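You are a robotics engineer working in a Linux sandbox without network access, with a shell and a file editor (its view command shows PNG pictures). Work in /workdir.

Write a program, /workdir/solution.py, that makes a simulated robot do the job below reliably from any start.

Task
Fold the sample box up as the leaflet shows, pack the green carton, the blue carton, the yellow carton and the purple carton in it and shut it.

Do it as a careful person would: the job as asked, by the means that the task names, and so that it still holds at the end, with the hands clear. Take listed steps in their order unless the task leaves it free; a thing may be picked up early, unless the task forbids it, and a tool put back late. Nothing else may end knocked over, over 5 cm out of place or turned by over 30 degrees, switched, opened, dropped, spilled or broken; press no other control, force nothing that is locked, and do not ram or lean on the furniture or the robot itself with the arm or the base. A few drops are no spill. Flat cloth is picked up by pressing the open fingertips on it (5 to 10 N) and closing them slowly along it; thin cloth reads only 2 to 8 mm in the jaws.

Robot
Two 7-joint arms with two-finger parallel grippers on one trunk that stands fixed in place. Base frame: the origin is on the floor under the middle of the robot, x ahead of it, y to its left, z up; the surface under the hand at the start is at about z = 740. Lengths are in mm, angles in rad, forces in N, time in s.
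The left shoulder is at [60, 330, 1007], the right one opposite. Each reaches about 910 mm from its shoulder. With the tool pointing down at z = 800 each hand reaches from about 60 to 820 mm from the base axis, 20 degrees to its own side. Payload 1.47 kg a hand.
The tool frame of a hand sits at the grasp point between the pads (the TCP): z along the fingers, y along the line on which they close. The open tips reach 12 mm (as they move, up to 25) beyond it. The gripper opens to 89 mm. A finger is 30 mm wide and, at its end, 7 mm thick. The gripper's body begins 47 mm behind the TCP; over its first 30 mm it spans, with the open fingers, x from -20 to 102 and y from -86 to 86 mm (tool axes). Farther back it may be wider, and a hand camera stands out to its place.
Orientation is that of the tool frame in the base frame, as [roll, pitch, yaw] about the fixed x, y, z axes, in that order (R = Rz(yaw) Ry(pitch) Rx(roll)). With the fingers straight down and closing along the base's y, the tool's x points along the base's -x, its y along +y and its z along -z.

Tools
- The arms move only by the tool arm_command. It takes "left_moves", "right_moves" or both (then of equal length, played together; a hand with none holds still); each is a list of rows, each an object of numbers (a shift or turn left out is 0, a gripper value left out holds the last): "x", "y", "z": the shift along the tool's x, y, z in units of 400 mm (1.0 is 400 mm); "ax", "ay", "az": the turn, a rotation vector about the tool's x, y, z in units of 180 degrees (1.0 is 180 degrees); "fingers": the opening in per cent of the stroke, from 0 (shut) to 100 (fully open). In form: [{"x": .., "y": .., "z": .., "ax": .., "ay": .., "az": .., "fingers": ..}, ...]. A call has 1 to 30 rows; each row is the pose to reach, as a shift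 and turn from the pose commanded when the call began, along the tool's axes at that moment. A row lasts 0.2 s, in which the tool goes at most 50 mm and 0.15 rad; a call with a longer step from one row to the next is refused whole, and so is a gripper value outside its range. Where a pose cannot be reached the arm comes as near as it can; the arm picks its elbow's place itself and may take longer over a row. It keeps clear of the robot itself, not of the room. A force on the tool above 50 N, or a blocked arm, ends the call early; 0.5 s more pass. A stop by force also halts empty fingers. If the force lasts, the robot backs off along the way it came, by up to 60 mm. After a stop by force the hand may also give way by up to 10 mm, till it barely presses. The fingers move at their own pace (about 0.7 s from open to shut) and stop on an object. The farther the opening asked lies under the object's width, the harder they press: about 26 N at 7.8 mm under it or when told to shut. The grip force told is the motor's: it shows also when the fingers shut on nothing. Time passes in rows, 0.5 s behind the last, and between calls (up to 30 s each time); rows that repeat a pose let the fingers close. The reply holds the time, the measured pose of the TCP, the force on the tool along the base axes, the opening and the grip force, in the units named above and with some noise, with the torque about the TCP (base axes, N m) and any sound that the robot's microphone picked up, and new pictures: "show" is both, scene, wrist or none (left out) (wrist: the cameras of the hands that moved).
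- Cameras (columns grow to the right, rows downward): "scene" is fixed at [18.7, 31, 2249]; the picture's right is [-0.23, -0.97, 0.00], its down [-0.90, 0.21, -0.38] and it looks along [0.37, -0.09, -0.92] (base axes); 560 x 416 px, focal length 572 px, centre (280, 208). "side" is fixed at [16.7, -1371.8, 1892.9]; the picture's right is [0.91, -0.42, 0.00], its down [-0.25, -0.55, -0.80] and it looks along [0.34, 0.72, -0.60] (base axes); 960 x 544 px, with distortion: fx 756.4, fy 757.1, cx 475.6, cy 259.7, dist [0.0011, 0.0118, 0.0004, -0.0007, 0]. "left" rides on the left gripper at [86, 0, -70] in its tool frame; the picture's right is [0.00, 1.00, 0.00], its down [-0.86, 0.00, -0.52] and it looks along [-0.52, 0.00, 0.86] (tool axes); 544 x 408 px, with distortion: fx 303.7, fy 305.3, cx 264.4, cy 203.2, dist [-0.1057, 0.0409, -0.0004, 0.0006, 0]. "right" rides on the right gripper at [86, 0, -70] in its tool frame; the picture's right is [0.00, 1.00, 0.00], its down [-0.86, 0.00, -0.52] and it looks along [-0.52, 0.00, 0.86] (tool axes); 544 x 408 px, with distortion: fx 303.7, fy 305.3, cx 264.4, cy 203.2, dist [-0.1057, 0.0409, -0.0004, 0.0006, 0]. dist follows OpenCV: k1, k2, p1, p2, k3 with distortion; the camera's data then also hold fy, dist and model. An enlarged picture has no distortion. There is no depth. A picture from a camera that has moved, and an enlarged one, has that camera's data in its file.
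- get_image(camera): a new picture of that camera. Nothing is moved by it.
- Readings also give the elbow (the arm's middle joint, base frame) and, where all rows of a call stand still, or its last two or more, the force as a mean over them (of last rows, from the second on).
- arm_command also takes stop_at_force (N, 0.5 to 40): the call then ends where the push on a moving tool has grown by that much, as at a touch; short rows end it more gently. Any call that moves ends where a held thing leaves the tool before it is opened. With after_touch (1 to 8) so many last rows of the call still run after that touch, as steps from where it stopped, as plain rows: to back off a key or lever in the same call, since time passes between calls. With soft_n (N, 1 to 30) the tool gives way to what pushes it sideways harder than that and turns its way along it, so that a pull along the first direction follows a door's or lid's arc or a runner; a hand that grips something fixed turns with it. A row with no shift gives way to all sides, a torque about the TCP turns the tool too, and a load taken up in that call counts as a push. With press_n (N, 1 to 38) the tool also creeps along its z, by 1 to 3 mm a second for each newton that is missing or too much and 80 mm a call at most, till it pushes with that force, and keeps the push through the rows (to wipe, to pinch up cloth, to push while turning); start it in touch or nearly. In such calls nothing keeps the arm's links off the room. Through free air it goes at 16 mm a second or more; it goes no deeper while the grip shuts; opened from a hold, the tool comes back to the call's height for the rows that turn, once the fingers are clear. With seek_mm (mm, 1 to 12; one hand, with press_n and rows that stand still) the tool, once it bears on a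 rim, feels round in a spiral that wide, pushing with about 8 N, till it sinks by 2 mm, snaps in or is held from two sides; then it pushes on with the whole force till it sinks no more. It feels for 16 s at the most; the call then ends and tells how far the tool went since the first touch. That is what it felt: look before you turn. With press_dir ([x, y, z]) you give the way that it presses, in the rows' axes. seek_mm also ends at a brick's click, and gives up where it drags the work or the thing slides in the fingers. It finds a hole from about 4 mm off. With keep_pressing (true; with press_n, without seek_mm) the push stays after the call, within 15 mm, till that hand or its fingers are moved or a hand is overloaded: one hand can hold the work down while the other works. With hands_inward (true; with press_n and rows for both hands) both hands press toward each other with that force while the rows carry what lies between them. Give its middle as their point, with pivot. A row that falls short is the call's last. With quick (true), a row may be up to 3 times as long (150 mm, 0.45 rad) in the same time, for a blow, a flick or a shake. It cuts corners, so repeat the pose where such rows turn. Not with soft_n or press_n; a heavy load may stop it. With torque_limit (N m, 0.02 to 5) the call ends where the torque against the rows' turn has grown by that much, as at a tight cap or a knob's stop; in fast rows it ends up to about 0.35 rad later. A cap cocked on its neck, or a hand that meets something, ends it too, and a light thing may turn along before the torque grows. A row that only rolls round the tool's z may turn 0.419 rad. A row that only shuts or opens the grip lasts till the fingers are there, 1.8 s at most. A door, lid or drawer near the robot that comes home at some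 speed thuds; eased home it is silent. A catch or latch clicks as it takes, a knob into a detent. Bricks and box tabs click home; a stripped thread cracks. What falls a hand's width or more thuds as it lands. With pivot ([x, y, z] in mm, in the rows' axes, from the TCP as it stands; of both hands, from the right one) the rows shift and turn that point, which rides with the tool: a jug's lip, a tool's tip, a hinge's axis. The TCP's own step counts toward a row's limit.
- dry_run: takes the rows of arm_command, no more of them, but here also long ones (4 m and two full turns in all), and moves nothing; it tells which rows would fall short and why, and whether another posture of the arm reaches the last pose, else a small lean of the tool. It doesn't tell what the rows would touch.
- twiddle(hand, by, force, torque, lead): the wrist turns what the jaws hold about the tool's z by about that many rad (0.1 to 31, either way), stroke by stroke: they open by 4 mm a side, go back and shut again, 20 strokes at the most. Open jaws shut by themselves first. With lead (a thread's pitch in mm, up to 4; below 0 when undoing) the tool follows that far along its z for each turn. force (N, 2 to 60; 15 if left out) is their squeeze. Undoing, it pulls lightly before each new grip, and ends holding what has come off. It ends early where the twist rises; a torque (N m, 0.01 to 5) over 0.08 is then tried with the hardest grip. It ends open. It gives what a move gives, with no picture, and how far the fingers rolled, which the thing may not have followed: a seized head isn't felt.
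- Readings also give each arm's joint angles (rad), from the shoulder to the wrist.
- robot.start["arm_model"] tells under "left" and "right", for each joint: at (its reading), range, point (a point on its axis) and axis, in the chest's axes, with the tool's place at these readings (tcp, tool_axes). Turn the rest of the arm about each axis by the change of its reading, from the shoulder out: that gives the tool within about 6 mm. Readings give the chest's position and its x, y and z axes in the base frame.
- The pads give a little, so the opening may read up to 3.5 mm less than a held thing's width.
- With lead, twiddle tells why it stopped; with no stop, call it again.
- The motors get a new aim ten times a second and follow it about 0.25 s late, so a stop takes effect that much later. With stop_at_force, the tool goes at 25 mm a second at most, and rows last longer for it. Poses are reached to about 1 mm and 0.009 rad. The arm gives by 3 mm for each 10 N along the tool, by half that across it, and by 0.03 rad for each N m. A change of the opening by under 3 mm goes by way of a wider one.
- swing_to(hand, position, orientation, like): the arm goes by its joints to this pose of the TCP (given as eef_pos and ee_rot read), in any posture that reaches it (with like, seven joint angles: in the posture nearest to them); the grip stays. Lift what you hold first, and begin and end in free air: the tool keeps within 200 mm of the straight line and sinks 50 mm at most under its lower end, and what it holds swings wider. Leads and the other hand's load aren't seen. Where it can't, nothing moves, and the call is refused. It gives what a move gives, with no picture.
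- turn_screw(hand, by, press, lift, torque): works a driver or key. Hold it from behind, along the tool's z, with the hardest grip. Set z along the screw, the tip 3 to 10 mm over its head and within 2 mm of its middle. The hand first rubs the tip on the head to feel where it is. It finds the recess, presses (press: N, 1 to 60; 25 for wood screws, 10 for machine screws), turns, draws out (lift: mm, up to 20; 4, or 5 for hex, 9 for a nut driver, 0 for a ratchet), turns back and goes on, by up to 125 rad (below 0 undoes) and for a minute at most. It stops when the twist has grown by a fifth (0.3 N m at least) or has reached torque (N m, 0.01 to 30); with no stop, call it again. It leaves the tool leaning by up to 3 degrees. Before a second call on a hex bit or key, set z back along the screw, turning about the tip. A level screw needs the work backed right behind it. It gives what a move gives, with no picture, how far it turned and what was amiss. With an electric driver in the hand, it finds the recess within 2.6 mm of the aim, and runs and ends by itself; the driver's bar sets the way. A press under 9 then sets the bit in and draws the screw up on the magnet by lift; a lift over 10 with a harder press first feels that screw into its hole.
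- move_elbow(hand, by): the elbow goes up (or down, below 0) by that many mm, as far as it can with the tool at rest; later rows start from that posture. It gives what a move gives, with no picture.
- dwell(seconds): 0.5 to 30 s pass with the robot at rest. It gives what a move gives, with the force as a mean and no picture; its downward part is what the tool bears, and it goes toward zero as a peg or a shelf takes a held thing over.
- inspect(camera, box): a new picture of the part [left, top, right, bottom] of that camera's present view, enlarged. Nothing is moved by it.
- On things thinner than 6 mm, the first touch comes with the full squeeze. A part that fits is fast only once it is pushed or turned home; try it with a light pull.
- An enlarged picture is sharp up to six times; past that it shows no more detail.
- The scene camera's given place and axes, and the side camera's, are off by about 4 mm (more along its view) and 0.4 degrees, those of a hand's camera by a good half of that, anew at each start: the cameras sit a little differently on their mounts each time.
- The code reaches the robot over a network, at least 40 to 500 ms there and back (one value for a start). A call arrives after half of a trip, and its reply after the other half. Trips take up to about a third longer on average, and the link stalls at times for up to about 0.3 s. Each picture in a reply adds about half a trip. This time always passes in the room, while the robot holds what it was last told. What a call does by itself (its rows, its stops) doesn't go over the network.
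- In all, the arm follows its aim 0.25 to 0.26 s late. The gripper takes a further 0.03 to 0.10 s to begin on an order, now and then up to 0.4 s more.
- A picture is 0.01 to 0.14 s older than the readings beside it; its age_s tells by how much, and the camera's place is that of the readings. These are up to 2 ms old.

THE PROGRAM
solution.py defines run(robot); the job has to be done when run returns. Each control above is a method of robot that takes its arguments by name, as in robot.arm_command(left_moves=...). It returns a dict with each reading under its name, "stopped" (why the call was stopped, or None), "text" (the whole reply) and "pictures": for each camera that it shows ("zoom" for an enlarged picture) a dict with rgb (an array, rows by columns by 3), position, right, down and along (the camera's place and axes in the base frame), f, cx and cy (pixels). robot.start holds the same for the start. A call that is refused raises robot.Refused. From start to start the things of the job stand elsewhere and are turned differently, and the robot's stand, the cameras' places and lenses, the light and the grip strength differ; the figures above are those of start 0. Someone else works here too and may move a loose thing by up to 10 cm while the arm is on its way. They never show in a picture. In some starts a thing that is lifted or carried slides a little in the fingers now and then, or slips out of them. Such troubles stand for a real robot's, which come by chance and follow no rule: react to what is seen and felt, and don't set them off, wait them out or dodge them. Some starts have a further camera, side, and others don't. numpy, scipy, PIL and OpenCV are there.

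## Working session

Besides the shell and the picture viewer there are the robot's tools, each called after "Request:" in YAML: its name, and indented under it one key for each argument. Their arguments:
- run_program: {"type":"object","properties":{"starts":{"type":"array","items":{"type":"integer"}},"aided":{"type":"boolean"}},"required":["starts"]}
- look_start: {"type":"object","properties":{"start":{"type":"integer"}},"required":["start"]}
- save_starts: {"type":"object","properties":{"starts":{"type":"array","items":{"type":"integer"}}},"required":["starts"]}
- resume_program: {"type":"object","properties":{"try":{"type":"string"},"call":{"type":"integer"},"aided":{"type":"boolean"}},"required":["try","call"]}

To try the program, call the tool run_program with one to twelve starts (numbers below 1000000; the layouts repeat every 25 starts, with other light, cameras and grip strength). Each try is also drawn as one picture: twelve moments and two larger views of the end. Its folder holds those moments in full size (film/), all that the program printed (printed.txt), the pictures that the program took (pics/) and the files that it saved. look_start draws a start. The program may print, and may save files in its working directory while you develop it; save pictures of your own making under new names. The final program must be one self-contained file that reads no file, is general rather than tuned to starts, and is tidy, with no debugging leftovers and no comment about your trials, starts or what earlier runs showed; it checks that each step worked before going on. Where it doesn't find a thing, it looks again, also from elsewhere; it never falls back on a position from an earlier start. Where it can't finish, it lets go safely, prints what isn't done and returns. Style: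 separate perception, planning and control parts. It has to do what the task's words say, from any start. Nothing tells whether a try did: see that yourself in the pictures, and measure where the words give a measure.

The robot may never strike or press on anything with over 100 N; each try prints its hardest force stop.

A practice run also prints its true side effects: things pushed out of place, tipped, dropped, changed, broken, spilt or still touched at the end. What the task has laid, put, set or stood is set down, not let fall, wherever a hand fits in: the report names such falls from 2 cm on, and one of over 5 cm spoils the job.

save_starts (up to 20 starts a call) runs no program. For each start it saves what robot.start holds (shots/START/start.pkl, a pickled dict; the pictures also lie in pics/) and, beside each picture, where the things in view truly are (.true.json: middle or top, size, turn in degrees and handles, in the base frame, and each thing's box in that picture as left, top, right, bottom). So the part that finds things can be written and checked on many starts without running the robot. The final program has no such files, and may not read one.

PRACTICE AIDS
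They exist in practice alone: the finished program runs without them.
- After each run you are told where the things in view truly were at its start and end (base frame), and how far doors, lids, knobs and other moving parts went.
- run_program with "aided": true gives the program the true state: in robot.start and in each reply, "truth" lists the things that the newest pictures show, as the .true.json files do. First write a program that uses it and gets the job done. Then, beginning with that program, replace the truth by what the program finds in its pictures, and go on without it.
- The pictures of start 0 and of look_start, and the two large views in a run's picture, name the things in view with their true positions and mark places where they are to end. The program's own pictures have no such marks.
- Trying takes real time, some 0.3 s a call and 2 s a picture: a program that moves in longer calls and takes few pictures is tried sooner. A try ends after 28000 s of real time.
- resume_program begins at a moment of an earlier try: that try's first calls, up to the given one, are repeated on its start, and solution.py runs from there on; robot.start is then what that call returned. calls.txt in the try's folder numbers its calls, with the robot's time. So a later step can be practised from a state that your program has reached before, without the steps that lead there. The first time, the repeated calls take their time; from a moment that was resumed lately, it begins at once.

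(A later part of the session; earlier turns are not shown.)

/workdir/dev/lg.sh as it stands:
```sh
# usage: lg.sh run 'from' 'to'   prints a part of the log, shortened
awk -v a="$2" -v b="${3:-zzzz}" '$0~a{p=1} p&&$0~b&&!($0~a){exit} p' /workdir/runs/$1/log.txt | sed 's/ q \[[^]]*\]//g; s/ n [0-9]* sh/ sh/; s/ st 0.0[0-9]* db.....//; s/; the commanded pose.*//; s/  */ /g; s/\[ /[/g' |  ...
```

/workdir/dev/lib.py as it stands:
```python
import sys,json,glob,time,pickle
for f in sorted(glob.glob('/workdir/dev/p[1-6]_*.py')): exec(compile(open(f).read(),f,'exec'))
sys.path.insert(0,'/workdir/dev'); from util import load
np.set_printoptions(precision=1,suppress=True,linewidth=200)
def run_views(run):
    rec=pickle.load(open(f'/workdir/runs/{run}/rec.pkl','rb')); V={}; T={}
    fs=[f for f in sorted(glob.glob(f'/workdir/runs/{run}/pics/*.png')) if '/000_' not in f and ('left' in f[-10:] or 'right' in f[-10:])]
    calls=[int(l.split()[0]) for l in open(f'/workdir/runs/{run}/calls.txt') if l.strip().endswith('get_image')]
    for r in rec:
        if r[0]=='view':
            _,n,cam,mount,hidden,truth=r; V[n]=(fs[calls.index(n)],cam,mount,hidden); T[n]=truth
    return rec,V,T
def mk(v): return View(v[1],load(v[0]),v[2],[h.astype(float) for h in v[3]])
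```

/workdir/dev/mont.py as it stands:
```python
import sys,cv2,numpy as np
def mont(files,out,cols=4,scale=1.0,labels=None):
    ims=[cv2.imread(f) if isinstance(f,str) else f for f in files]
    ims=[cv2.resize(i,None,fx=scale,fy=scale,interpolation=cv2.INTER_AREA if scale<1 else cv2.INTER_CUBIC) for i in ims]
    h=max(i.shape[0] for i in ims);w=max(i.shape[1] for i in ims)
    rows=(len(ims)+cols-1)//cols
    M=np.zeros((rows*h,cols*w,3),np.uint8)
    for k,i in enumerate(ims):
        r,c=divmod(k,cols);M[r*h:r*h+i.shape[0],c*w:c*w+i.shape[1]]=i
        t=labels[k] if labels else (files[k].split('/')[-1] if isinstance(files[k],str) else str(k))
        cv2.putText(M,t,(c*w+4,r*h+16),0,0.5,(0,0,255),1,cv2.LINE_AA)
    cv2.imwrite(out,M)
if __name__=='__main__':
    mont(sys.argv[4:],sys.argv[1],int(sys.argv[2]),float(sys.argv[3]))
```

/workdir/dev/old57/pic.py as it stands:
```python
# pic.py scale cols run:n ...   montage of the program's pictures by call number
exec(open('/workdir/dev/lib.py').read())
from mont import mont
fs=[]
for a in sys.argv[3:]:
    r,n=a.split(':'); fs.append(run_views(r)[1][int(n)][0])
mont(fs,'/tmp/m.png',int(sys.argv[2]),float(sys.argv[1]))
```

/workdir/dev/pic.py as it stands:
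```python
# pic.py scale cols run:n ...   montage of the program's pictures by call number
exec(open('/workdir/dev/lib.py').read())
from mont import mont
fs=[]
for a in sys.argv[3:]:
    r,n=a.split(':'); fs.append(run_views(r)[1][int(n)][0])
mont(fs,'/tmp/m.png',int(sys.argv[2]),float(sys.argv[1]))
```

```bash
cd /workdir; cat dev/p6_job.py; cat dev/hooks.py
```

```text
# =============================================================================
# The job
# =============================================================================

SURVEYS = [[(430, 170, 17), (660, 170, 32)], [(340, 260, 12), (560, 280, 25)], [(520, 130, 20), (730, 240, 35)]]
LID_PARTS = ("lid", "flap", "left wing", "right wing")
FRONT_LOCKED = {"front": 89, "top": 92, "inner": 86}
FRONT_RAISED = [{"front": a, "top": 0.8 * a, "inner": 2} for a in (50, 40, 30, 20, 10, 0)]
FRONT_CURLED = [{"front": a, "top": 56, "inner": b} for a in (52, 42, 62) for b in (30, 42)]
LID_STATES = [{"back": a, "lid": b} for a, b in ((87, 92), (85, 75), (75, 70), (62, 58), (52, 50), (45, 38), (38, 28), (28, 28),
                                                 (20, 27), (14, 26), (12, 20), (10, 15), (6, 10), (3, 5), (0, 0))]
LID_RESTING = {"back": 12, "lid": 20}
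LID_LOOSE = {"back": 6, "lid": 8}


class Job:
    """What is known of the scene, and the steps. A step returns whether it is seen to be done."""

    def __init__(self, robot):
        self.hands = Folder(robot)
        self.mounts = {hand: np.zeros(6) for hand in HANDS}
        self.overview, self.bench, self.box, self.lost = [], None, None, False
        self.folds, self.cartons, self.packed = {}, {}, []

    def steps(self):
        return [("find the box and the cartons", self.take_stock),
                ("lay the blank out at the front of the bench", self.lay_out),
                *[(f"fold the {h} side up", partial(self.fold_side, h)) for h in HANDS[::-1]],
                *[(f"fold the {h} ears in", partial(self.fold_ears, h)) for h in HANDS],
                ("roll the front wall into its slots", self.fold_front),
                ("fold the back wall up", self.fold_back),
                ("fold the flap", self.fold_flap),
                *[(f"fold the {h} wing", partial(self.fold_wing, h)) for h in HANDS[::-1]],
                *[(f"pack the {name} carton", partial(self.pack, list(SLOTS)[:i + 1])) for i, name in enumerate(SLOTS)],
                ("shut the lid", self.shut)]

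    def attempt(self, step, tries=5):
        reason, upset = "it was not seen to work", False
        for count in range(tries):
            try:
                if self.cartons and (upset or count > 1):
                    self.look_round(count)
                if step(count):
                    return
            except Setback as setback:
                reason, upset = str(setback), True
                self.hands.back_off()
        raise Trouble(reason)

    # ---- looking ----

    def picture(self, hand):
        reply = self.hands.take(self.hands.robot.get_image(camera=hand))
        return View(hand, reply["pictures"][hand], self.mounts[hand], self.hands.solids(hand))

    def survey(self, count):
        views = []
        for x, y, tilt in SURVEYS[count % len(SURVEYS)]:
            self.hands.travel({h: gaze((x, -SIGN[h] * y, TABLE_Z), 520, tilt) for h in HANDS}, 175)
            views += [self.picture(hand) for hand in HANDS]
        return views

    def locate_box(self, views, yaws):
        frame = search_box(views, self.folds, yaws)
        seen = frame and BoxSighting(views, frame, self.folds, self.lid_slack())
        if not (seen and seen.sure):
            raise Setback("the box was not found")
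        self.box, self.folds, self.lost = seen.frame, seen.folds, False

    def look_round(self, count):
        """See where the loose cartons lie now, and the box if it is lost."""
        self.hands.retire(*HANDS)
        if self.folds.get("back") == 0:
            self.folds.update(LID_RESTING)
        views = self.survey(count - 1)
        for name in set(SLOTS) - set(self.packed):
            self.cartons[name] = find_carton(views, name, self.bench) or self.cartons[name]
        if self.lost:
            self.locate_box(views, self.box.yaw + np.arange(-90, 91, 3))

    def find_carton_again(self, name):
        views = []
        for count in range(len(SURVEYS)):
            views += self.survey(count)
            found = find_carton(views, name, self.bench)
            if found:
                return found
        raise Trouble(f"the {name} carton was not found")

    def sight(self, hand, states=({},), loose=None, parts=PANELS, ahead=47, roll=15):
        """Look at the box with one hand and bring its frame and folds up to date. Returns the picture."""
        if OTHER[hand] not in self.hands.holds and not self.hands.load:
            self.hands.retire(OTHER[hand])
        target, views = self.box.to_base((0, ahead, 0)), []
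        tilt = np.interp(target[0], (350, 550), (10, 22))
        for pose in (gaze(target, 360, tilt, SIGN[hand] * roll), gaze(target, 420, tilt + 10, SIGN[hand] * (roll + 8))):
            self.hands.travel({hand: pose}, self.clearance())
            views.append(self.picture(hand))
            folds = likeliest_folds(views, self.box, [{**self.folds, **state} for state in states])
            seen = BoxSighting(views, self.box, folds, loose or {}, parts)
            if seen.sure:
                self.box, self.folds = seen.frame, seen.folds
                return views[-1]
        self.lost = True
        raise Setback("the box is not where it was")

    def glance(self, hand, *cartons):
        """Make sure, from wherever the hand is, that the box hasn't been moved."""
        if not box_shows(self.picture(hand), self.box, self.folds, [*cartons, *self.other_cartons(None)]):
            self.lost = True
            raise Setback("the box is not where it was")

    def lid_slack(self):
        return LID_LOOSE if self.folds.get("back") else {}

    def clearance(self):
        return max(90, np.vstack(list(self.box_solids()))[:, 2].max() - TABLE_Z + 25)

    def box_solids(self):
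        return box_solids(self.box, self.folds).values()

    def other_cartons(self, name):
        return [carton_solid(slot_frame(self.box, other) if other in self.packed else frame)
                for other, frame in self.cartons.items() if other != name]

    def standing_panels(self):
        return [solid for solid in self.box_solids() if solid[:, 2].max() > TABLE_Z + 7]

    # ---- getting ready ----

    def take_stock(self, count):
        for hand in HANDS * 2 if count == 0 else ():
            ready = Pose((380, -330 * SIGN[hand], 1100), leaning(-X, 17, X))
            if abs(heading(hand, self.hands.pose(hand))) > 30 or np.linalg.norm(self.hands.pose(hand).p - ready.p) > 20:
                self.hands.swing(hand, ready)
        self.overview = self.overview[-4:] + self.survey(count)
        self.bench = Bench(self.overview)
        self.locate_box(self.overview, range(-180, 180, 3))
        self.cartons = {name: find_carton(self.overview, name, self.bench) for name in SLOTS}
        if None in self.cartons.values():
            return False
        self.bench.account_for([*self.box_solids(), *self.other_cartons(None)])
        return True

    def lay_out(self, count):
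        self.align()
        views = []
        for hand in HANDS:
            self.hands.retire(OTHER[hand])
            s, target = SIGN[hand], self.box.to_base(MIDDLE)
            for distance, tilt, roll, turn in ((420, 17, 0, 0), (370, 5, 0, 80), (310, 8, 20, -45)):
                self.hands.travel({hand: gaze(target, distance + 20 * count, tilt, s * roll, s * turn)})
                views.append(self.picture(hand))
        mounts = calibrate_cameras(views, self.box)
        if not mounts:
            self.sight("right")
            return False
        self.mounts = mounts
        self.box = BoxSighting(views, self.box, {}, {}).frame
        return True

    def askew(self):
        """Whether the box lies too far from where it is worked on."""
        goal = work_frame(self.bench)
        slack = (25, 25, 10) if self.folds.get("front", 0) > 80 else (6.5, 25, 4)
        return (np.abs((self.box.x - goal.x - 1.5, self.box.y - goal.y, wrap(self.box.yaw - goal.yaw))) > slack).any()

    def slides_to(self, goal):
        if not self.askew():
            return []
        if self.folds.get("front", 0) > 80:
            return [Tow(self.box, goal)]
        return plan_drags(self.box, goal, self.bench, WALL_EDGES if self.folds.get("right side", 0) > 60 else FLAT_EDGES)

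    def align(self):
        """Slide the box to where it is worked on, unless it is there; cartons in the way are put aside."""
        goal = work_frame(self.bench)
        for _ in range(8):
            slides = self.slides_to(goal)
            zone = working_zone(self.bench, goal, [solid for slide in slides for solid in slide.swept(self.folds)])
            in_the_way = [name for name, frame in self.cartons.items() if name not in self.packed
                          and (self.bench.plan.footprint([carton_solid(frame)]) & zone).any()]
            for name in in_the_way:
                self.park(name, zone)
            if not slides:
                return
            if not in_the_way:
                self.hands.retire(*HANDS)
                self.lost = True
                (self.hands.tow if isinstance(slides[0], Tow) else self.hands.slide)(slides[0], self.clearance())
                self.box, self.lost = slides[0].frames[-1], False
            self.sight("left" if self.box.y > goal.y + 1 else "right", loose=self.lid_slack())
        raise Trouble("the box could not be brought to the front of the bench")

    # ---- folding ----

    def hold_floor(self, hand, at, axes, force, **how):
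        """Hold the floor down with one hand, and see with the other where the box has come to lie."""
        self.align()
        if not self.hands.holds_at(hand, at):
            self.hands.retire(OTHER[hand])
            self.hands.hold(hand, Hold(self.box, at, axes), force, self.clearance())
            self.sight(OTHER[hand], **how)

    def hold_tray(self, hand, y):
        self.hold_floor(hand, (35 * SIGN[hand], y), leaning(SIGN[hand] * X, 22, Y), 24)

    def hold_lid(self, hand, force):
        at = (52 * SIGN[hand], 137)
        if not self.hands.holds:
            self.let_lid_rise()
            self.align()
        if self.hands.holds_at(hand, at):
            self.hands.bear(hand, force)
        else:
            axes = leaning(SIGN[hand] * X, 12, SIGN[hand] * X)
            self.hands.hold(hand, Hold(self.box, at, axes), force, self.clearance())
        self.folds.update(back=0, lid=0)

    def fold_up(self, hand, panel, hinge, length, radius, angle):
        out, flat = SIGN[hand] * X, self.folds.get(panel, 0) < 25
        if flat:
            self.hands.pry(hand, self.box, hinge, out, length, Y)
        self.hands.fold_over(hand, self.box, hinge, out, radius, Y, angle, 6, not flat)

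    def fold_side(self, hand, count):
        side, ears = f"{hand} side", [f"{hand} back ear", f"{hand} front ear"]
        self.hold_tray(OTHER[hand], 0)
        self.fold_up(hand, side, (106.5 * SIGN[hand], 0), 35.1, 29, 176)
        states = [{side: a, **dict.fromkeys(ears, -42 if a > 60 else 0)} for a in range(94, -1, -6)]
        self.sight(hand, states, {side: 2, **dict.fromkeys(ears, 15)})
        return self.folds[side] > 86

    def fold_ears(self, hand, count):
        ears = {f"{hand} back ear": 1, f"{hand} front ear": -1}
        self.hold_tray(OTHER[hand], 0 if hand == "left" else 20)
        jammed = [ear for ear, end in ears.items() if self.folds[ear] < 75 and not self.hands.fold_ear(hand, self.box, end)]
        self.folds[f"{hand} side"] = 89
        options = [(91, 30, 0, -42, -75)[ear in jammed:] for ear in ears]
        self.sight(hand, [dict(zip(ears, angles)) for angles in itertools.product(*options)])
        return all(self.folds[ear] > 75 for ear in ears)

    def fold_front(self, count):
        hands = self.hands
        self.hold_tray("left", 20)
        hands.bear("left", 35)
        if self.folds.get("front", 0) < 30:
            hands.raise_front(self.box)
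            self.sight("right", FRONT_RAISED, {"front": 8, "top": 15})
            if self.folds["front"] < 30:
                return False
        if hands.roll_front(self.box, self.folds.get("inner", 0) > 20):
            hands.seat_front(self.box)
        self.sight("right", [FRONT_LOCKED] + FRONT_CURLED + FRONT_RAISED, {"front": 5})
        return self.folds["front"] > 80

    def fold_back(self, count):
        hands, lid = self.hands, {"states": LID_STATES[4:], "loose": LID_LOOSE}
        self.hold_floor("left", (-30, -22), leaning(-X, 12, -X), 30, **lid)
        if lid_edge(self.folds)[1] < 60:
            hands.pry_lid(self.box)
            self.sight("right", **lid)
            if lid_edge(self.folds)[1] < 60:
                return False
        if not hands.raise_back(self.box, lid_edge(self.folds)):
            hands.move({"right": hands.aim["right"].opened(60)})
            hands.move({"right": hands.aim["right"].at_least(190)})
            self.sight("right", **lid)
            return False
        self.hold_lid("left", 14)
        hands.crease_flap(self.box)
        self.folds["flap"] = 52
        return True

    def sight_lid(self, hand, panel, angles):
        self.sight(hand, [{panel: a} for a in angles], {panel: 6}, LID_PARTS, 140, 12)

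    def fold_flap(self, count):
        self.hold_lid("left", 31)
        if count:
            self.hands.fold_over("right", self.box, (35, 202.1), Y, 22, X, 118 + 10 * count, 1, True)
        self.sight_lid("right", "flap", range(92, 0, -8))
        return self.folds["flap"] > 35

    def fold_wing(self, hand, count):
        wing = f"{hand} wing"
        ready = self.hands.holds_at(OTHER[hand], (-52 * SIGN[hand], 137))
        self.hold_lid(OTHER[hand], 31)
        if not ready:
            self.hands.release(hand)
            self.sight_lid(hand, wing, [self.folds.get(wing, 0)])
        self.fold_up(hand, wing, (102 * SIGN[hand], 155), 27, 22, 178)
        self.sight_lid(hand, wing, range(96, -1, -6))
        return self.folds[wing] > 86

    def let_lid_rise(self):
        self.hands.retire(*HANDS)
        self.sight("right", LID_STATES[4:-1], LID_LOOSE)

    # ---- packing ----

    def floor_under(self, carton):
        return CARD * (np.abs(self.box.from_base(carton.origin))[:2] < (105, 57)).all()

    def take_up(self, name, plan):
        """Hover over a carton, see how it lies now and pick it up. plan(carton) gives the grip and
        the place to take it to, and these are returned."""
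        for _ in range(4):
            carton = self.cartons[name]
            grip, place = plan(carton)
            self.hands.retire(OTHER[grip.hand])
            self.hands.travel({grip.hand: grip.pose(carton, 80, 18)}, self.clearance())
            view = self.picture(grip.hand)
            seen = (carton_shows(view, name, carton) and fit_carton([view], carton)) or find_carton([view], name, self.bench)
            near = seen and math.hypot(seen.x - carton.x, seen.y - carton.y) < 12 and abs(wrap(seen.yaw - carton.yaw, 180)) < 12
            seen = seen or self.find_carton_again(name)
            self.cartons[name] = Frame(seen.x, seen.y, carton.yaw + wrap(seen.yaw - carton.yaw, 180))
            if near:
                self.hands.pick(grip, self.cartons[name], self.floor_under(seen))
                return grip, place
        raise Setback(f"the {name} carton is not where it was")

    def carry(self, name, grip, goal):
        raised = lid_edge(self.folds)[1] > 15
        self.hands.carry(grip, way_round(self.box, grip, self.cartons[name], goal) if raised else [goal])

    def park(self, name, zone):
        grip, place = self.take_up(name, lambda carton: plan_parking(
            carton, self.other_cartons(name), self.standing_panels(), self.bench, zone))
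        self.carry(name, grip, place)
        if not self.hands.put(grip, place, 0, grip.gap):
            raise Setback("the place for a carton is not free")
        self.cartons[name] = place

    def packing_plan(self, name, carton):
        grips = carton_grips(carton, self.other_cartons(name) + self.standing_panels(), self.bench, (0, 180))
        return (grips[0], None) if grips else None

    def pack(self, names, count):
        """Put in whichever of these cartons is not yet in the box."""
        return all(name in self.packed or self.put_in(name) for name in names) and set(names) <= set(self.packed)

    def put_in(self, name):
        hands = self.hands
        if hands.holds or self.folds["back"] == 0:
            self.let_lid_rise()
        if self.floor_under(self.cartons[name]):
            if self.in_its_place(name, "right"):
                return True
            self.cartons[name] = self.find_carton_again(name)
        if self.askew():
            self.align()
        if not self.packing_plan(name, self.cartons[name]):
            self.park(name, working_zone(self.bench, self.box, []))
        grip, _ = self.take_up(name, lambda carton: self.packing_plan(name, carton) or self.give_way(name))
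        beside = self.box.to_base((210 * SIGN[grip.hand], 0, 0))
        self.carry(name, grip, Frame(*beside[:2], slot_frame(self.box, name, grip).yaw))
        self.sight(OTHER[grip.hand], loose=LID_LOOSE)
        hands.retire(OTHER[grip.hand])
        slot = slot_frame(self.box, name, grip)
        hands.carry(grip, [slot])
        self.glance(grip.hand, carton_solid(slot) + CARRY_HEIGHT * Z)
        if not hands.put(grip, slot, CARD, 6):
            raise Setback(f"the {name} carton does not go into its place")
        self.cartons[name] = slot
        return self.in_its_place(name, grip.hand)

    def in_its_place(self, name, hand):
        view = self.sight(hand, loose=LID_LOOSE, ahead=20, roll=8)
        self.packed = [n for n in self.packed + [name] if carton_shows(view, n, slot_frame(self.box, n))]
        return name in self.packed

    @staticmethod
    def give_way(name):
        raise Setback(f"the {name} carton can't be taken by its ends")

    def shut(self, count):
        if count:
            self.sight("right", LID_STATES, LID_LOOSE)
        if self.folds["back"] + self.folds["lid"] < 115:
            self.align()
        self.hands.retire(*HANDS)
        closer = Closer(self.hands, self.box, lid_edge(self.folds))
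        closer.approach()
        self.glance("left")
        closer.swing_over()
        closer.back_up()
        closer.tuck()
        self.folds.update(LID_STATES[0])
        self.hands.retire("left")
        self.sight("right", LID_STATES, {"lid": 5, "back": 1}, ahead=10, roll=45)
        self.hands.retire(*HANDS)
        return self.folds["back"] + self.folds["lid"] > 174


def run(robot):
    job = Job(robot)
    steps = job.steps()
    for index, (what, step) in enumerate(steps):
        try:
            job.attempt(step)
        except Exception as trouble:
            print(f"Could not {what}: {trouble}.")
            print("Not done: " + "; ".join(text for text, _ in steps[index:]) + ".")
            with contextlib.suppress(Trouble, robot.Refused):
                job.hands.back_off()
            return
    print("The box is folded, packed and shut.")


# ---- dev hooks ----
import sys, pickle, time, traceback
np.set_printoptions(precision=1, suppress=True, linewidth=220)
_LOG = open('log.txt', 'w', buffering=1); _REC = []; _S = {'n': 0, 'truth': {}, 'fresh': set(), 't': 0, 'job': None}
def log(*a): print('%4d %5.0f' % (_S['n'], _S['t']), *a, file=_LOG)
_TN = {'front': 'front wall', 'top': 'wall top', 'inner': 'inner wall', 'back': 'back wall', 'flap': 'lid flap', 'left wing': 'left lid wing', 'right wing': 'right lid wing'}
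def _ab(k): return {'lid': 'lid', 'flap': 'fl', 'front': 'fw', 'top': 'wt', 'inner': 'iw', 'back': 'bw'}.get(k) or ''.join(w[0] for w in k.split())
def _tbox():
    T = _S['truth']
    if 'sample box' not in T: return None
    t = T['sample box']; c = vec(*t['centre'][:2]); y0 = t['yaw']
    P = [((0, 0), c)] if 'sample box' in _S['fresh'] else []
    pts = (('left side', (-106.5, 0)), ('right side', (106.5, 0)), ('front wall', (0, -59)), ('back wall', (0, 59)))
    if t['tilt'] > 8: P = []; pts = (('lid', (0, 94.1)), ('lid flap', (0, 202.1)))
    P += [(p, vec(*T[k]['pivot'][:2])) for k, p in pts if k in _S['fresh']]
    if not P: return None
    f = lambda v: np.r_[np.concatenate([rot_z(v[2])[:2, :2] @ vec(p) + v[:2] - q for p, q in P]), v[2] - y0]
    return Frame(*least_squares(f, [c[0], c[1], y0]).x)
class _Proxy:
    def __init__(s, r): s.r = r; s.start = r.start; s.Refused = r.Refused
    def __getattr__(s, name):
        def call(**k):
            _S['n'] += 1
            st = [f.name for f in traceback.extract_stack()[:-1] if f.name not in ('move', '<lambda>', 'attempt', 'run', '_attempt', '_run', '<listcomp>', '<module>') and f.filename == __file_name__]
            try: r = getattr(s.r, name)(**k)
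            except s.Refused as e: log('REFUSED', name, e); raise
            _S['t'] = r.get('time_s', _S['t'])
            if r.get('truth'):
                new = {t['name'].replace('sample box ', ''): t for t in r['truth']}; _S['truth'].update(new); _S['fresh'] = set(new)
            j = _S['job']
            if name != 'get_image' and j:
                j.hands.reading.update(r); B = j.box or Frame(0, 0, 0); out = []
                for h in HANDS:
                    mv = h + '_moves' in k or k.get('hand') == h
                    if mv: out.append('%s tip %s F %s w %.1f g %.0f q %s' % (h[0].upper(), B.from_base(j.hands.fingertip(h)), j.hands.force(h) @ B.R, j.hands.width(h), r[h + '_grip_force'], vec(*r[h + '_joint angles'])[[1, 2, 6]]))
                    elif h in j.hands.holds or np.linalg.norm(j.hands.force(h)) > 3: out.append('(%s F %s)' % (h[0], j.hands.force(h) @ B.R))
                log('  .', '/'.join(st[-2:]), name if name != 'arm_command' else '', ' '.join(out))
            for l in r['text'].split('\n'):
                if not l.startswith(('time_s', 'left_', 'right_', 'chest', 'left joints', 'right joints')) and 'times; it has' not in l and 'stops so far' not in l and l.strip() and l.strip() != 'taken': log('  !', l[:220])
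            return r
        return call
__file_name__ = _Proxy.__init__.__code__.co_filename
_vi = View.__init__
def _view(s, camera, picture, mount, hidden):
    _vi(s, camera, picture, mount, hidden); s.n = _S['n']
    _REC.append(('view', s.n, camera, mount.copy(), [h.astype(np.float32) for h in hidden], {k: dict(_S['truth'][k]) for k in _S['fresh']}))
View.__init__ = _view
_bs = BoxSighting.__init__
def _sight(s, views, frame, folds, loose, parts=PANELS):
    _bs(s, views, frame, folds, loose, parts); T = _tbox()
    err = '?' if T is None else vec(*T.from_base(s.frame.to_base((0, 47 if len(parts) > 5 else 150, 0)))[:2] - (0, 47 if len(parts) > 5 else 150), wrap(s.frame.yaw - T.yaw))
    a = []
    for k in PANELS:
        t = _S['truth'].get(_TN.get(k, k)) if _TN.get(k, k) in _S['fresh'] else None
        e = s.folds.get(k, 0)
        if k in loose or (t and 'now' in t and abs(t['now'] - e) > 4): a.append('%s=%.0f/%s' % (_ab(k), e, '%.0f' % t['now'] if t else '?'))
    log('SEE', 'ok' if s.sure else 'UNSURE', 'at %.0f %.0f %.1f' % (s.frame.x, s.frame.y, s.frame.yaw), 'moved', s.fit.values[:3], 'err', err, 'n %d sh %.2f st %.3f db %.2f' % (s.fit.support, s.fit.share, s.stray, s.fit.doubt[:2].max()), ' '.join(a))
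    _REC.append(('box', [v.n for v in views], (frame.x, frame.y, frame.yaw), dict(folds), dict(loose), list(parts), T and (T.x, T.y, T.yaw)))
BoxSighting.__init__ = _sight
def _cerr(name, c):
    t = _S['truth'].get(name + ' carton')
    return None if not c else ('%.0f %.0f %.0f' % (c.x, c.y, c.yaw), t and vec(c.x - t['centre'][0], c.y - t['centre'][1], wrap(c.yaw - t['yaw'], 180)), t and (t['centre'][2], t['tilt']))
_fc = find_carton
def find_carton(views, name, bench):
    c = _fc(views, name, bench); log('FIND', name, _cerr(name, c)); return c
_cs = carton_shows
def carton_shows(view, name, frame):
    r = _cs(view, name, frame); log('SHOWS', name, r, _cerr(name, frame)); _REC.append(('shows', view.n, name, (frame.x, frame.y, frame.yaw))); return r
_pk = Hands.pick
def _pick(s, grip, carton, floor):
    name = [n for n, c in _S['job'].cartons.items() if c is carton][0]; log('PICK', name, grip.hand, grip.span, _cerr(name, carton)); return _pk(s, grip, carton, floor)
Hands.pick = _pick
_af = Bench.account_for
def _acc(s, solids):
    _af(s, solids)
    if solids: log('BENCH front %.1f left %.0f right %.0f back %.0f' % (s.front, s.left, s.right, s.back))
Bench.account_for = _acc
_at = Job.attempt
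def _attempt(s, step, tries=5):
    _S['job'] = s; name = getattr(step, 'func', step).__name__ + ' ' + ' '.join(a if isinstance(a, str) else a[-1] for a in getattr(step, 'args', ()))
    if name.strip() == STOP_AT: raise Trouble('dev stop')
    def wrapped(count):
        log('STEP', name, count); s.box and s.bench and None not in s.cartons.values() and _dump(s)
        if count: print('retry', name, count, 't', _S['t'])
        try: r = step(count)
        except Trouble as e: log('SETBACK', e); print(' setback', e); raise
        if not r: log('NOT DONE', name)
        return r
    return _at(s, wrapped, min(tries, MAX_TRIES))
Job.attempt = _attempt
_run0 = run
def run(robot):
    try: _run0(_Proxy(robot))
    except Exception: log(traceback.format_exc()); print(traceback.format_exc()[-600:])
    finally: pickle.dump(_REC, open('rec.pkl', 'wb'))
import zlib, base64
def _dump(j):
    fr = lambda f: f and (f.x, f.y, f.yaw); b = j.bench
    d = dict(box=fr(j.box), folds=j.folds, cartons={k: fr(c) for k, c in j.cartons.items()}, packed=j.packed,
             holds={h: (fr(o.box), o.at, o.axes, o.load) for h, o in j.hands.holds.items()}, aim={h: (a.p, a.R, a.width) for h, a in j.hands.aim.items()},
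             bench=b and {k: v for k, v in b.__dict__.items() if k != 'plan'})
    _REC.append(('state', _S['n'], base64.b64encode(zlib.compress(pickle.dumps(d))).decode()))
def _restore(j, blob):
    d = pickle.loads(zlib.decompress(base64.b64decode(blob))); j.box = Frame(*d['box']); j.folds = d['folds']; j.packed = d['packed']
    j.cartons = {k: Frame(*c) for k, c in d['cartons'].items()}
    for h, (b, at, axes, load) in d['holds'].items():
        j.hands.holds[h] = Hold(Frame(*b), at, axes); j.hands.holds[h].load = load; j.hands.aim[h] = Pose(*d['aim'][h])
    j.bench = Bench.__new__(Bench); j.bench.__dict__.update(d['bench']); j.bench.plan = Plan((160, -700), (1000, 700), 2.0)
def angles(job, cams=('right',), keys=('front', 'top', 'inner')):
    for c in cams: job.hands.take(job.hands.robot.get_image(camera=c)); fresh = _S['fresh']
    T = _tbox(); log('ANG', ' '.join('%s=%s' % (_ab(k), '%.1f' % _S['truth'][_TN.get(k, k)]['now'] if _TN.get(k, k) in fresh else '?') for k in keys), T and 'box %.1f %.1f %.1f' % (T.x, T.y, T.yaw))
_bx = box_shows
def box_shows(view, frame, folds, cartons):
    mask = view.silhouette(box_solids(frame, folds).values()) > view.silhouette(cartons)
    log('GLANCE mat %.0f card %.0f ratio %.3f' % (view.mat[mask].sum(), view.card[mask].sum(), view.mat[mask].sum() / (1 + view.card[mask].sum())))
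    _REC.append(('glance', view.n, (frame.x, frame.y, frame.yaw), dict(folds), cartons))
    return _bx(view, frame, folds, cartons)
```

```bash
cd /workdir; W=200 sh dev/lg.sh 057_start27 'STEP shut' XXX; ls runs/057_start27 runs/057_start27/film
```

```text
 382 989 STEP shut 0
 383 994 . shut/retire R tip [304.2 142.8 189.5] F [0. -0.1 0.4] w 89.1 g 0
 384 1001 . approach/travel L tip [-36.7 -83.1 49.8] F [0.2 0.1 -0.1] w 0.0 g 17 R tip [22.9 185.6 46.9] F [-0.1 -0.2 0.5] w 80.1 g 0
 385 1002 . approach/travel L tip [-33. -87.4 52. ] F [-0.2 -0.3 -0.2] w 0.0 g 16 R tip [22.6 188.8 28.6] F [-0.4 -0.4 0.5] w 80.1 g 0
 386 1002 GLANCE mat 575 card 15406 ratio 0.037
 387 1007 . shut/swing_over L tip [-13.4 -78. 22.6] F [0.2 -1.7 1.1] w 0.0 g 17 R tip [23.7 150.2 31. ] F [0.8 1.7 1.5] w 80.3 g 2
 388 1010 . shut/swing_over R tip [21.3 26.9 124.9] F [-0.3 0.6 0.1] w 79.8 g 0
 389 1014 . shut/swing_over (l F [-1.3 -3.2 0.9]) R tip [21.8 -41.6 105.6] F [2.6 3.9 7.2] w 63.5 g 4
 390 1016 . shut/swing_over R tip [23.4 -61.8 74.9] F [0.1 -2.4 2.5] w 64.7 g 0
 391 1023 . shut/back_up L tip [-77. 107.7 75.9] F [-0.2 0.9 -0.1] w 0.0 g 17 (r F [-0.6 -2.6 3. ])
 392 1025 . shut/back_up L tip [38.3 85.5 12.4] F [-0.2 0.6 0.1] w 0.0 g 18 (r F [-0.5 -2.4 2.1])
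 393 1027 . shut/back_up L tip [30.7 78.1 15.1] F [-0.3 4.7 0. ] w 0.0 g 17 (r F [-0.2 -3. 2. ])
 394 1030 . shut/tuck (l F [-1.7 4.7 -0.2]) R tip [23.7 -44.3 70.2] F [1.7 -5. 4.3] w 40.7 g 4
 395 1033 . shut/tuck L tip [31.2 73. 15.6] F [0.2 -0.7 0. ] w 0.0 g 17 R tip [24.2 -23.2 63.2] F [0.4 0.6 0.8] w 43.0 g 5
 396 1034 . shut/tuck L tip [30.8 74.2 15.9] F [-0.9 1.9 0.5] w 0.0 g 17 R tip [23.8 -25.9 62.7] F [2.7 -2.2 2.6] w 41.1 g 3
 397 1038 . shut/tuck (l F [-0.6 3.1 0.4]) R tip [22.8 -28.9 49.2] F [2.3 -3.8 2.1] w 40.5 g 3
 398 1040 . shut/tuck L tip [30.8 74.3 15.9] F [-0.9 3.5 -0.4] w 0.0 g 17 R tip [23. -29.7 46.7] F [0.3 -3.2 1.6] w 40.5 g 3
 399 1042 . shut/tuck L tip [30.2 75.3 15.8] F [0.5 1.2 -0.7] w 0.0 g 17 R tip [22.8 -35.2 45.2] F [0.1 -3. 2.2] w 39.7 g 1
 400 1043 . shut/tuck L tip [30. 75.5 15.7] F [-0.2 0.1 0.6] w 0.0 g 16 R tip [22.3 -35.8 46.5] F [-0.2 0.2 2.4] w 38.6 g 0
 400 1043 ! stopped in row 3 (right hand): the held thing left the tool
 401 1045 . shut/tuck L tip [34.3 75.1 14.8] F [0. -0.1 -0.3] w 0.0 g 17 R tip [22.2 -36.2 43.8] F [1.6 -0.1 3.7] w 39.1 g 1
 402 1046 . shut/tuck L tip [34.1 75.3 14.9] F [-0.2 -0.1 -0.2] w 0.0 g 17 R tip [21.8 -35.2 43. ] F [1.1 2.9 4.3] w 39.7 g 2
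 403 1051 . tuck/wait dwell (r F [-0.7 2.6 4.4])
 404 1054 . shut/tuck R tip [22.7 -37.5 66.5] F [-0.2 -0. 0.5] w 38.4 g 0
 405 1058 . shut/tuck L tip [-194.7 73.5 164. ] F [1.1 0.2 -0.6] w 0.0 g 17
 406 1060 . shut/retire L tip [-354.2 85.8 189.3] F [1. -0.4 0.9] w 88.8 g 0
 407 1064 . sight/travel R tip [180.7 19.6 181.6] F [0.5 -0.4 -0.5] w 88.8 g 0
 408 1064 SEE ok at 366 -12 -95.1 moved [-4. 6.4 -0.5] err [-2. -0.7 -0.3] sh 0.97 bw=86/86 lid=89/87 fl=49/88
 409 1069 . shut/retire R tip [308.1 150.4 188.1] F [-0.2 0.8 -0.6] w 88.8 g 0
 410 1070 . shut/retire R tip [308.1 150.2 187.9] F [-0.5 0.7 -0.6] w 88.8 g 0
 411 1073 . retire/swing swing_to R tip [305.9 149.2 188.9] F [0.2 0.6 -0.2] w 88.8 g 0
runs/057_start27:
calls.txt
film
film.png
log.txt
pics
printed.txt
rec.pkl
solution.py

runs/057_start27/film:
00_0s.png
01_42s.png
02_81s.png
03_129s.png
04_185s.png
05_266s.png
06_344s.png
07_476s.png
08_666s.png
09_821s.png
10_961s.png
11_1073s.png
```

```bash
cd /workdir; W=200 sh dev/lg.sh 057_start26 'STEP shut' XXX;  W=200 sh dev/lg.sh 057_start32 'STEP shut' XXX | tail -22
```

```text
 276 659 STEP shut 0
 277 662 . shut/retire R tip [311.3 61.8 188.3] F [0.4 -0.3 -0.6] w 89.0 g 0
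 278 669 . approach/travel L tip [-34.6 -84.4 52.4] F [0.3 0.3 -0.7] w 0.0 g 20 R tip [22.4 186.6 48.6] F [-0.5 -0. -0.3] w 80.1 g 0
 279 671 . approach/travel L tip [-34.4 -85.3 53.4] F [0.7 -0.5 -0.4] w 0.0 g 19 R tip [22.1 185.3 27.8] F [-0.2 0.1 0.9] w 80.1 g 0
 280 671 GLANCE mat 595 card 15676 ratio 0.038
 281 675 . shut/swing_over L tip [-14.6 -77.1 22.9] F [-0.3 -2.1 1. ] w 0.0 g 20 R tip [22.7 150.8 29.5] F [0.5 2.8 2.1] w 80.4 g 1
 282 678 . shut/swing_over R tip [22.6 27. 122.4] F [0.9 0.4 0. ] w 79.8 g 0
 283 681 . shut/swing_over R tip [21.8 -44.1 99.3] F [-0.2 1.2 0.8] w 62.2 g 0
 284 683 . shut/swing_over R tip [21.8 -60.4 72.5] F [-0.8 0.6 0.8] w 62.2 g 1
 285 691 . shut/back_up L tip [-75.9 107.9 77.7] F [-0.5 -0.2 0.1] w 0.0 g 19
 286 692 . shut/back_up L tip [34.3 87.2 15.3] F [0.5 -0.4 -1.3] w 0.0 g 20
 287 694 . shut/back_up L tip [33.8 75.2 14.3] F [0.2 0. 0.1] w 0.0 g 19
 288 696 . shut/tuck R tip [22.3 -42.9 66.8] F [-0.1 -0. 0.7] w 37.4 g 0
 289 699 . shut/tuck L tip [32.1 78.1 14.7] F [0.6 7.9 0.7] w 0.0 g 18 R tip [21.8 -27.2 60.4] F [0.7 -7.5 2.9] w 39.4 g 4
 290 700 . shut/tuck L tip [32. 78.7 14.5] F [0.1 2.4 0.5] w 0.0 g 18 R tip [21.7 -25.6 60.9] F [1.8 -3.3 1.7] w 39.4 g 3
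 290 700 ! stopped in row 3 (right hand): the held thing left the tool
 291 701 . shut/tuck L tip [31.4 77.7 14.6] F [0. 8.2 0. ] w 0.0 g 18 R tip [21.1 -20.9 59.6] F [0.2 -7.4 2.4] w 39.4 g 3
 292 702 . shut/tuck L tip [31.7 76.6 14.8] F [-0.6 6.5 0.4] w 0.0 g 18 R tip [21.1 -21.3 59.4] F [0.2 -6.4 2.7] w 38.8 g 3
 293 704 . shut/tuck (l F [-0.7 5.2 -0.4]) R tip [21.6 -26.5 46.8] F [-0.7 -5. 0.4] w 38.4 g 2
 294 706 . shut/tuck L tip [31.9 76.1 14.8] F [0.1 6.2 0.3] w 0.0 g 18 R tip [21.1 -26.1 46.1] F [0.4 -6.8 4.5] w 40.0 g 4
 295 707 . shut/tuck L tip [34.4 74.2 14.4] F [-0. 0.8 -0.3] w 0.0 g 19 R tip [21.3 -31.7 44.5] F [0.2 0.9 3.2] w 38.3 g 2
 296 709 . shut/tuck L tip [33.7 75. 14.6] F [-0.3 0.6 0.5] w 0.0 g 19 R tip [22.8 -33.3 43.6] F [0.3 0.1 0.7] w 37.5 g 0
 296 709 ! stopped in row 3 (right hand): the held thing left the tool
 297 710 . shut/tuck L tip [35.4 74.1 13.8] F [-0.8 -0.2 1.4] w 0.0 g 20 R tip [21. -38.4 43.9] F [0.6 0.8 2. ] w 37.5 g 0
 298 711 . shut/tuck L tip [34.9 74.2 14.2] F [1.4 -0.4 -0.6] w 0.0 g 19 R tip [20.5 -39.8 42.2] F [0.2 0.3 3.2] w 37.3 g 0
 299 716 . tuck/wait dwell 
 300 718 . shut/tuck R tip [20.9 -39.7 67.1] F [0.1 -1.3 -0.4] w 37.4 g 0
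 301 721 . shut/tuck L tip [-194.5 74.3 163.7] F [-0.9 0.3 0. ] w 0.0 g 20
 302 724 . shut/retire L tip [-347.4 32.2 187.2] F [0.1 0.4 -1.1] w 88.6 g 0
 303 729 . sight/travel R tip [181.5 -5.4 179.6] F [-0.1 -0.7 0.4] w 88.7 g 0
 304 729 SEE ok at 435 -17 -93.7 moved [-3.1 0.2 -1.2] err [-1.3 0.7 -0. ] sh 0.88 iw=86/90 bw=87/86 lid=92/94 fl=49/85 rw=96/102
 305 732 . shut/retire R tip [309. 71.5 188.8] F [-0.5 0.3 -0.7] w 88.7 g 0
 306 734 . shut/retire R tip [309. 71.4 188.6] F [0. 0.9 -0.1] w 88.7 g 0
 307 737 . retire/swing swing_to R tip [309.3 71.1 188.6] F [-0.4 1.1 0.8] w 88.7 g 0
 327 816 . shut/back_up L tip [34.1 86.7 12.7] F [-0.1 1. 0.6] w 0.0 g 20
 328 818 . shut/back_up L tip [34.3 75.4 13.6] F [-1.7 0. 0.3] w 0.0 g 20
 329 820 . shut/tuck R tip [22. -43.6 69. ] F [-0.4 -0.6 1. ] w 37.7 g 1
 330 823 . shut/tuck L tip [32.2 77.7 14.3] F [1.2 7.3 0.8] w 0.0 g 22 R tip [21.6 -26.6 62.6] F [0.2 -7.6 5.1] w 40.5 g 5
 331 824 . shut/tuck L tip [32.1 77.6 14.3] F [0.4 6.9 0.4] w 0.0 g 22 R tip [21.7 -21.4 62.2] F [1. -6.7 3.7] w 39.5 g 4
 332 826 . shut/tuck L tip [32.1 77.3 14.3] F [-0.2 6.4 0.5] w 0.0 g 22 R tip [21.7 -21.8 62.2] F [0.4 -6.2 3.9] w 39.5 g 4
 333 828 . shut/tuck (l F [-0.6 5.3 -0.2]) R tip [21.6 -25.2 49.6] F [-0.9 -7.1 3.2] w 39.0 g 4
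 334 829 . shut/tuck L tip [32.1 76.5 14.4] F [-0.9 4.5 0. ] w 0.0 g 22 R tip [21.7 -24. 48.6] F [-0.2 -5.7 4.6] w 41.0 g 8
 335 831 . shut/tuck L tip [33.8 75.3 14.2] F [-0.2 1.4 0.5] w 0.0 g 22 R tip [22.6 -34.1 47. ] F [-0.4 0.9 1. ] w 41.3 g 0
 335 831 ! stopped in row 5 (right hand): the held thing left the tool
 336 832 . shut/tuck L tip [33.8 75.2 14.2] F [0.6 0.5 0.1] w 0.0 g 22 R tip [21.9 -33.7 45.4] F [0.4 1.4 3.3] w 38.3 g 1
 337 834 . shut/tuck L tip [33.9 75. 14.3] F [-0.2 0.4 0.9] w 0.0 g 20 R tip [21.6 -38.6 44.3] F [0.3 0.8 1.7] w 37.7 g 0
 338 836 . shut/tuck L tip [33.6 75.2 14.3] F [-0.4 0.8 -0.5] w 0.0 g 22 R tip [21.4 -38.7 43.1] F [1.1 -0.9 1.4] w 37.7 g 0
 339 840 . tuck/wait dwell 
 340 842 . shut/tuck R tip [21. -38.6 69.1] F [-0.1 -0.2 -0.1] w 37.7 g 0
 341 846 . shut/tuck L tip [-195.2 74.5 165. ] F [0.9 0.1 -0.5] w 0.0 g 20
 342 848 . shut/retire L tip [-352. -6.2 189.8] F [-0.2 0.1 -0.4] w 89.0 g 0
 343 852 . sight/travel R tip [180. -16.3 179.3] F [1.1 1. 0.7] w 88.9 g 0
 344 852 SEE ok at 481 -20 267.6 moved [-0.4 0.1 -0.5] err [0.5 1.5 -0.3] sh 0.95 wt=92/86 iw=86/93 bw=87/86 lid=90/91 fl=49/87 rw=96/101
 345 856 . shut/retire R tip [309. 16.8 189. ] F [-0.2 -1. 0.3] w 88.9 g 0
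 346 858 . shut/retire R tip [308.8 16.9 189.2] F [0.3 -0.2 -0.7] w 88.9 g 0
 347 862 . retire/swing swing_to R tip [309. 17.1 189.5] F [-0.5 -0.9 -0.3] w 88.9 g 0
```

View /workdir/runs/057_start27/film.png

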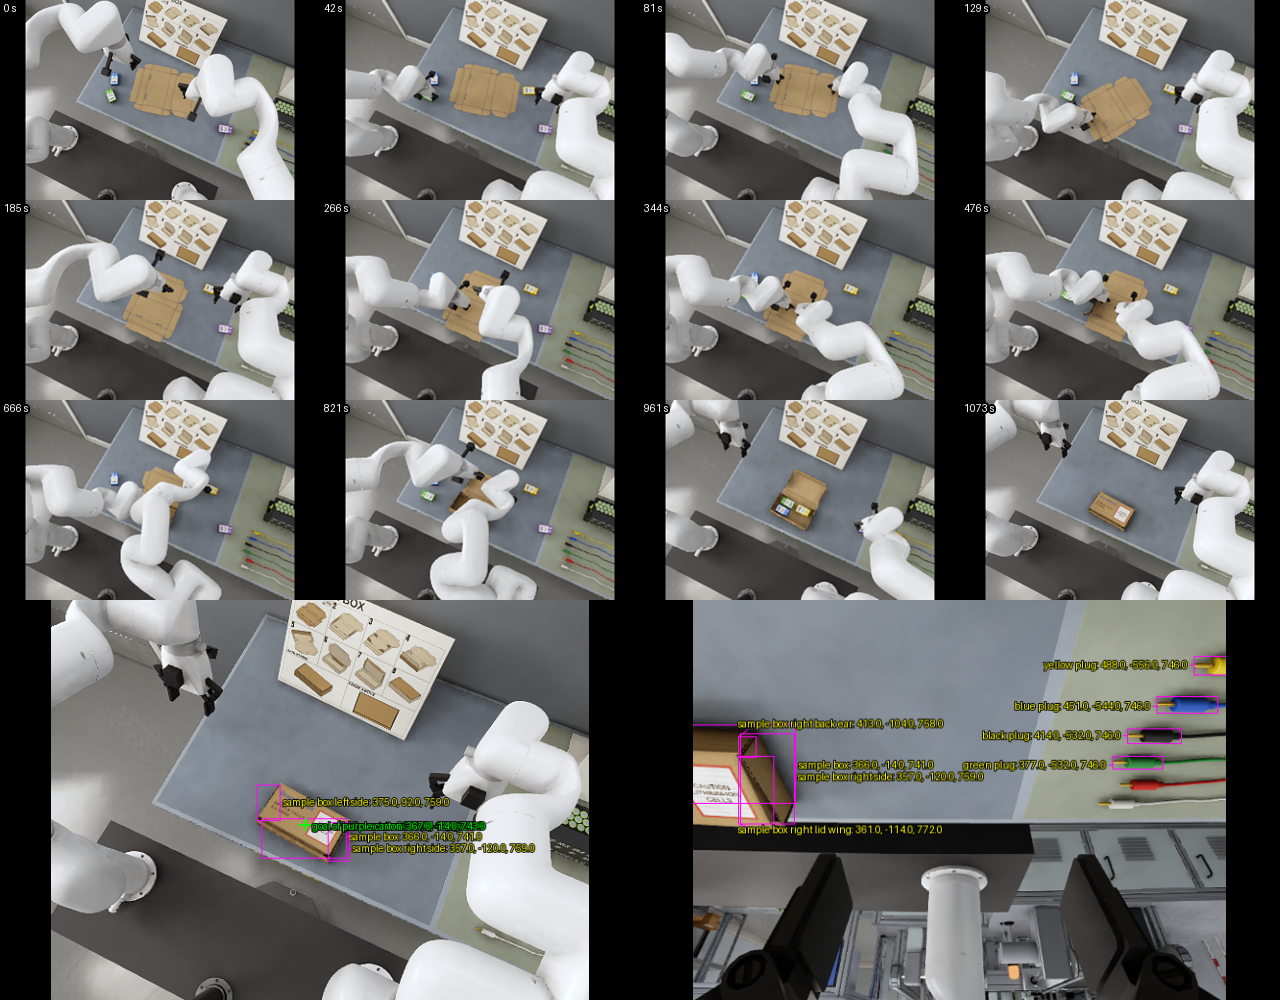

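```bash
cd /workdir; python3 dev/pic.py 1.5 2 057_start27:408 057_start26:304; cat runs/057_start27/printed.txt | head -40
```

```text
 setback the box is not between the hands
retry lay_out  1 t 103.8
retry fold_side left 1 t 315.4
retry fold_side left 2 t 363.5
 setback stopped in row 3 (right hand): the force on the tool passed its limit at 50 N (the readings are from after the stop); the commanded pose is now the measured one
retry fold_ears left 1 t 443.9
retry fold_back  1 t 659.6
The box is folded, packed and shut.
```

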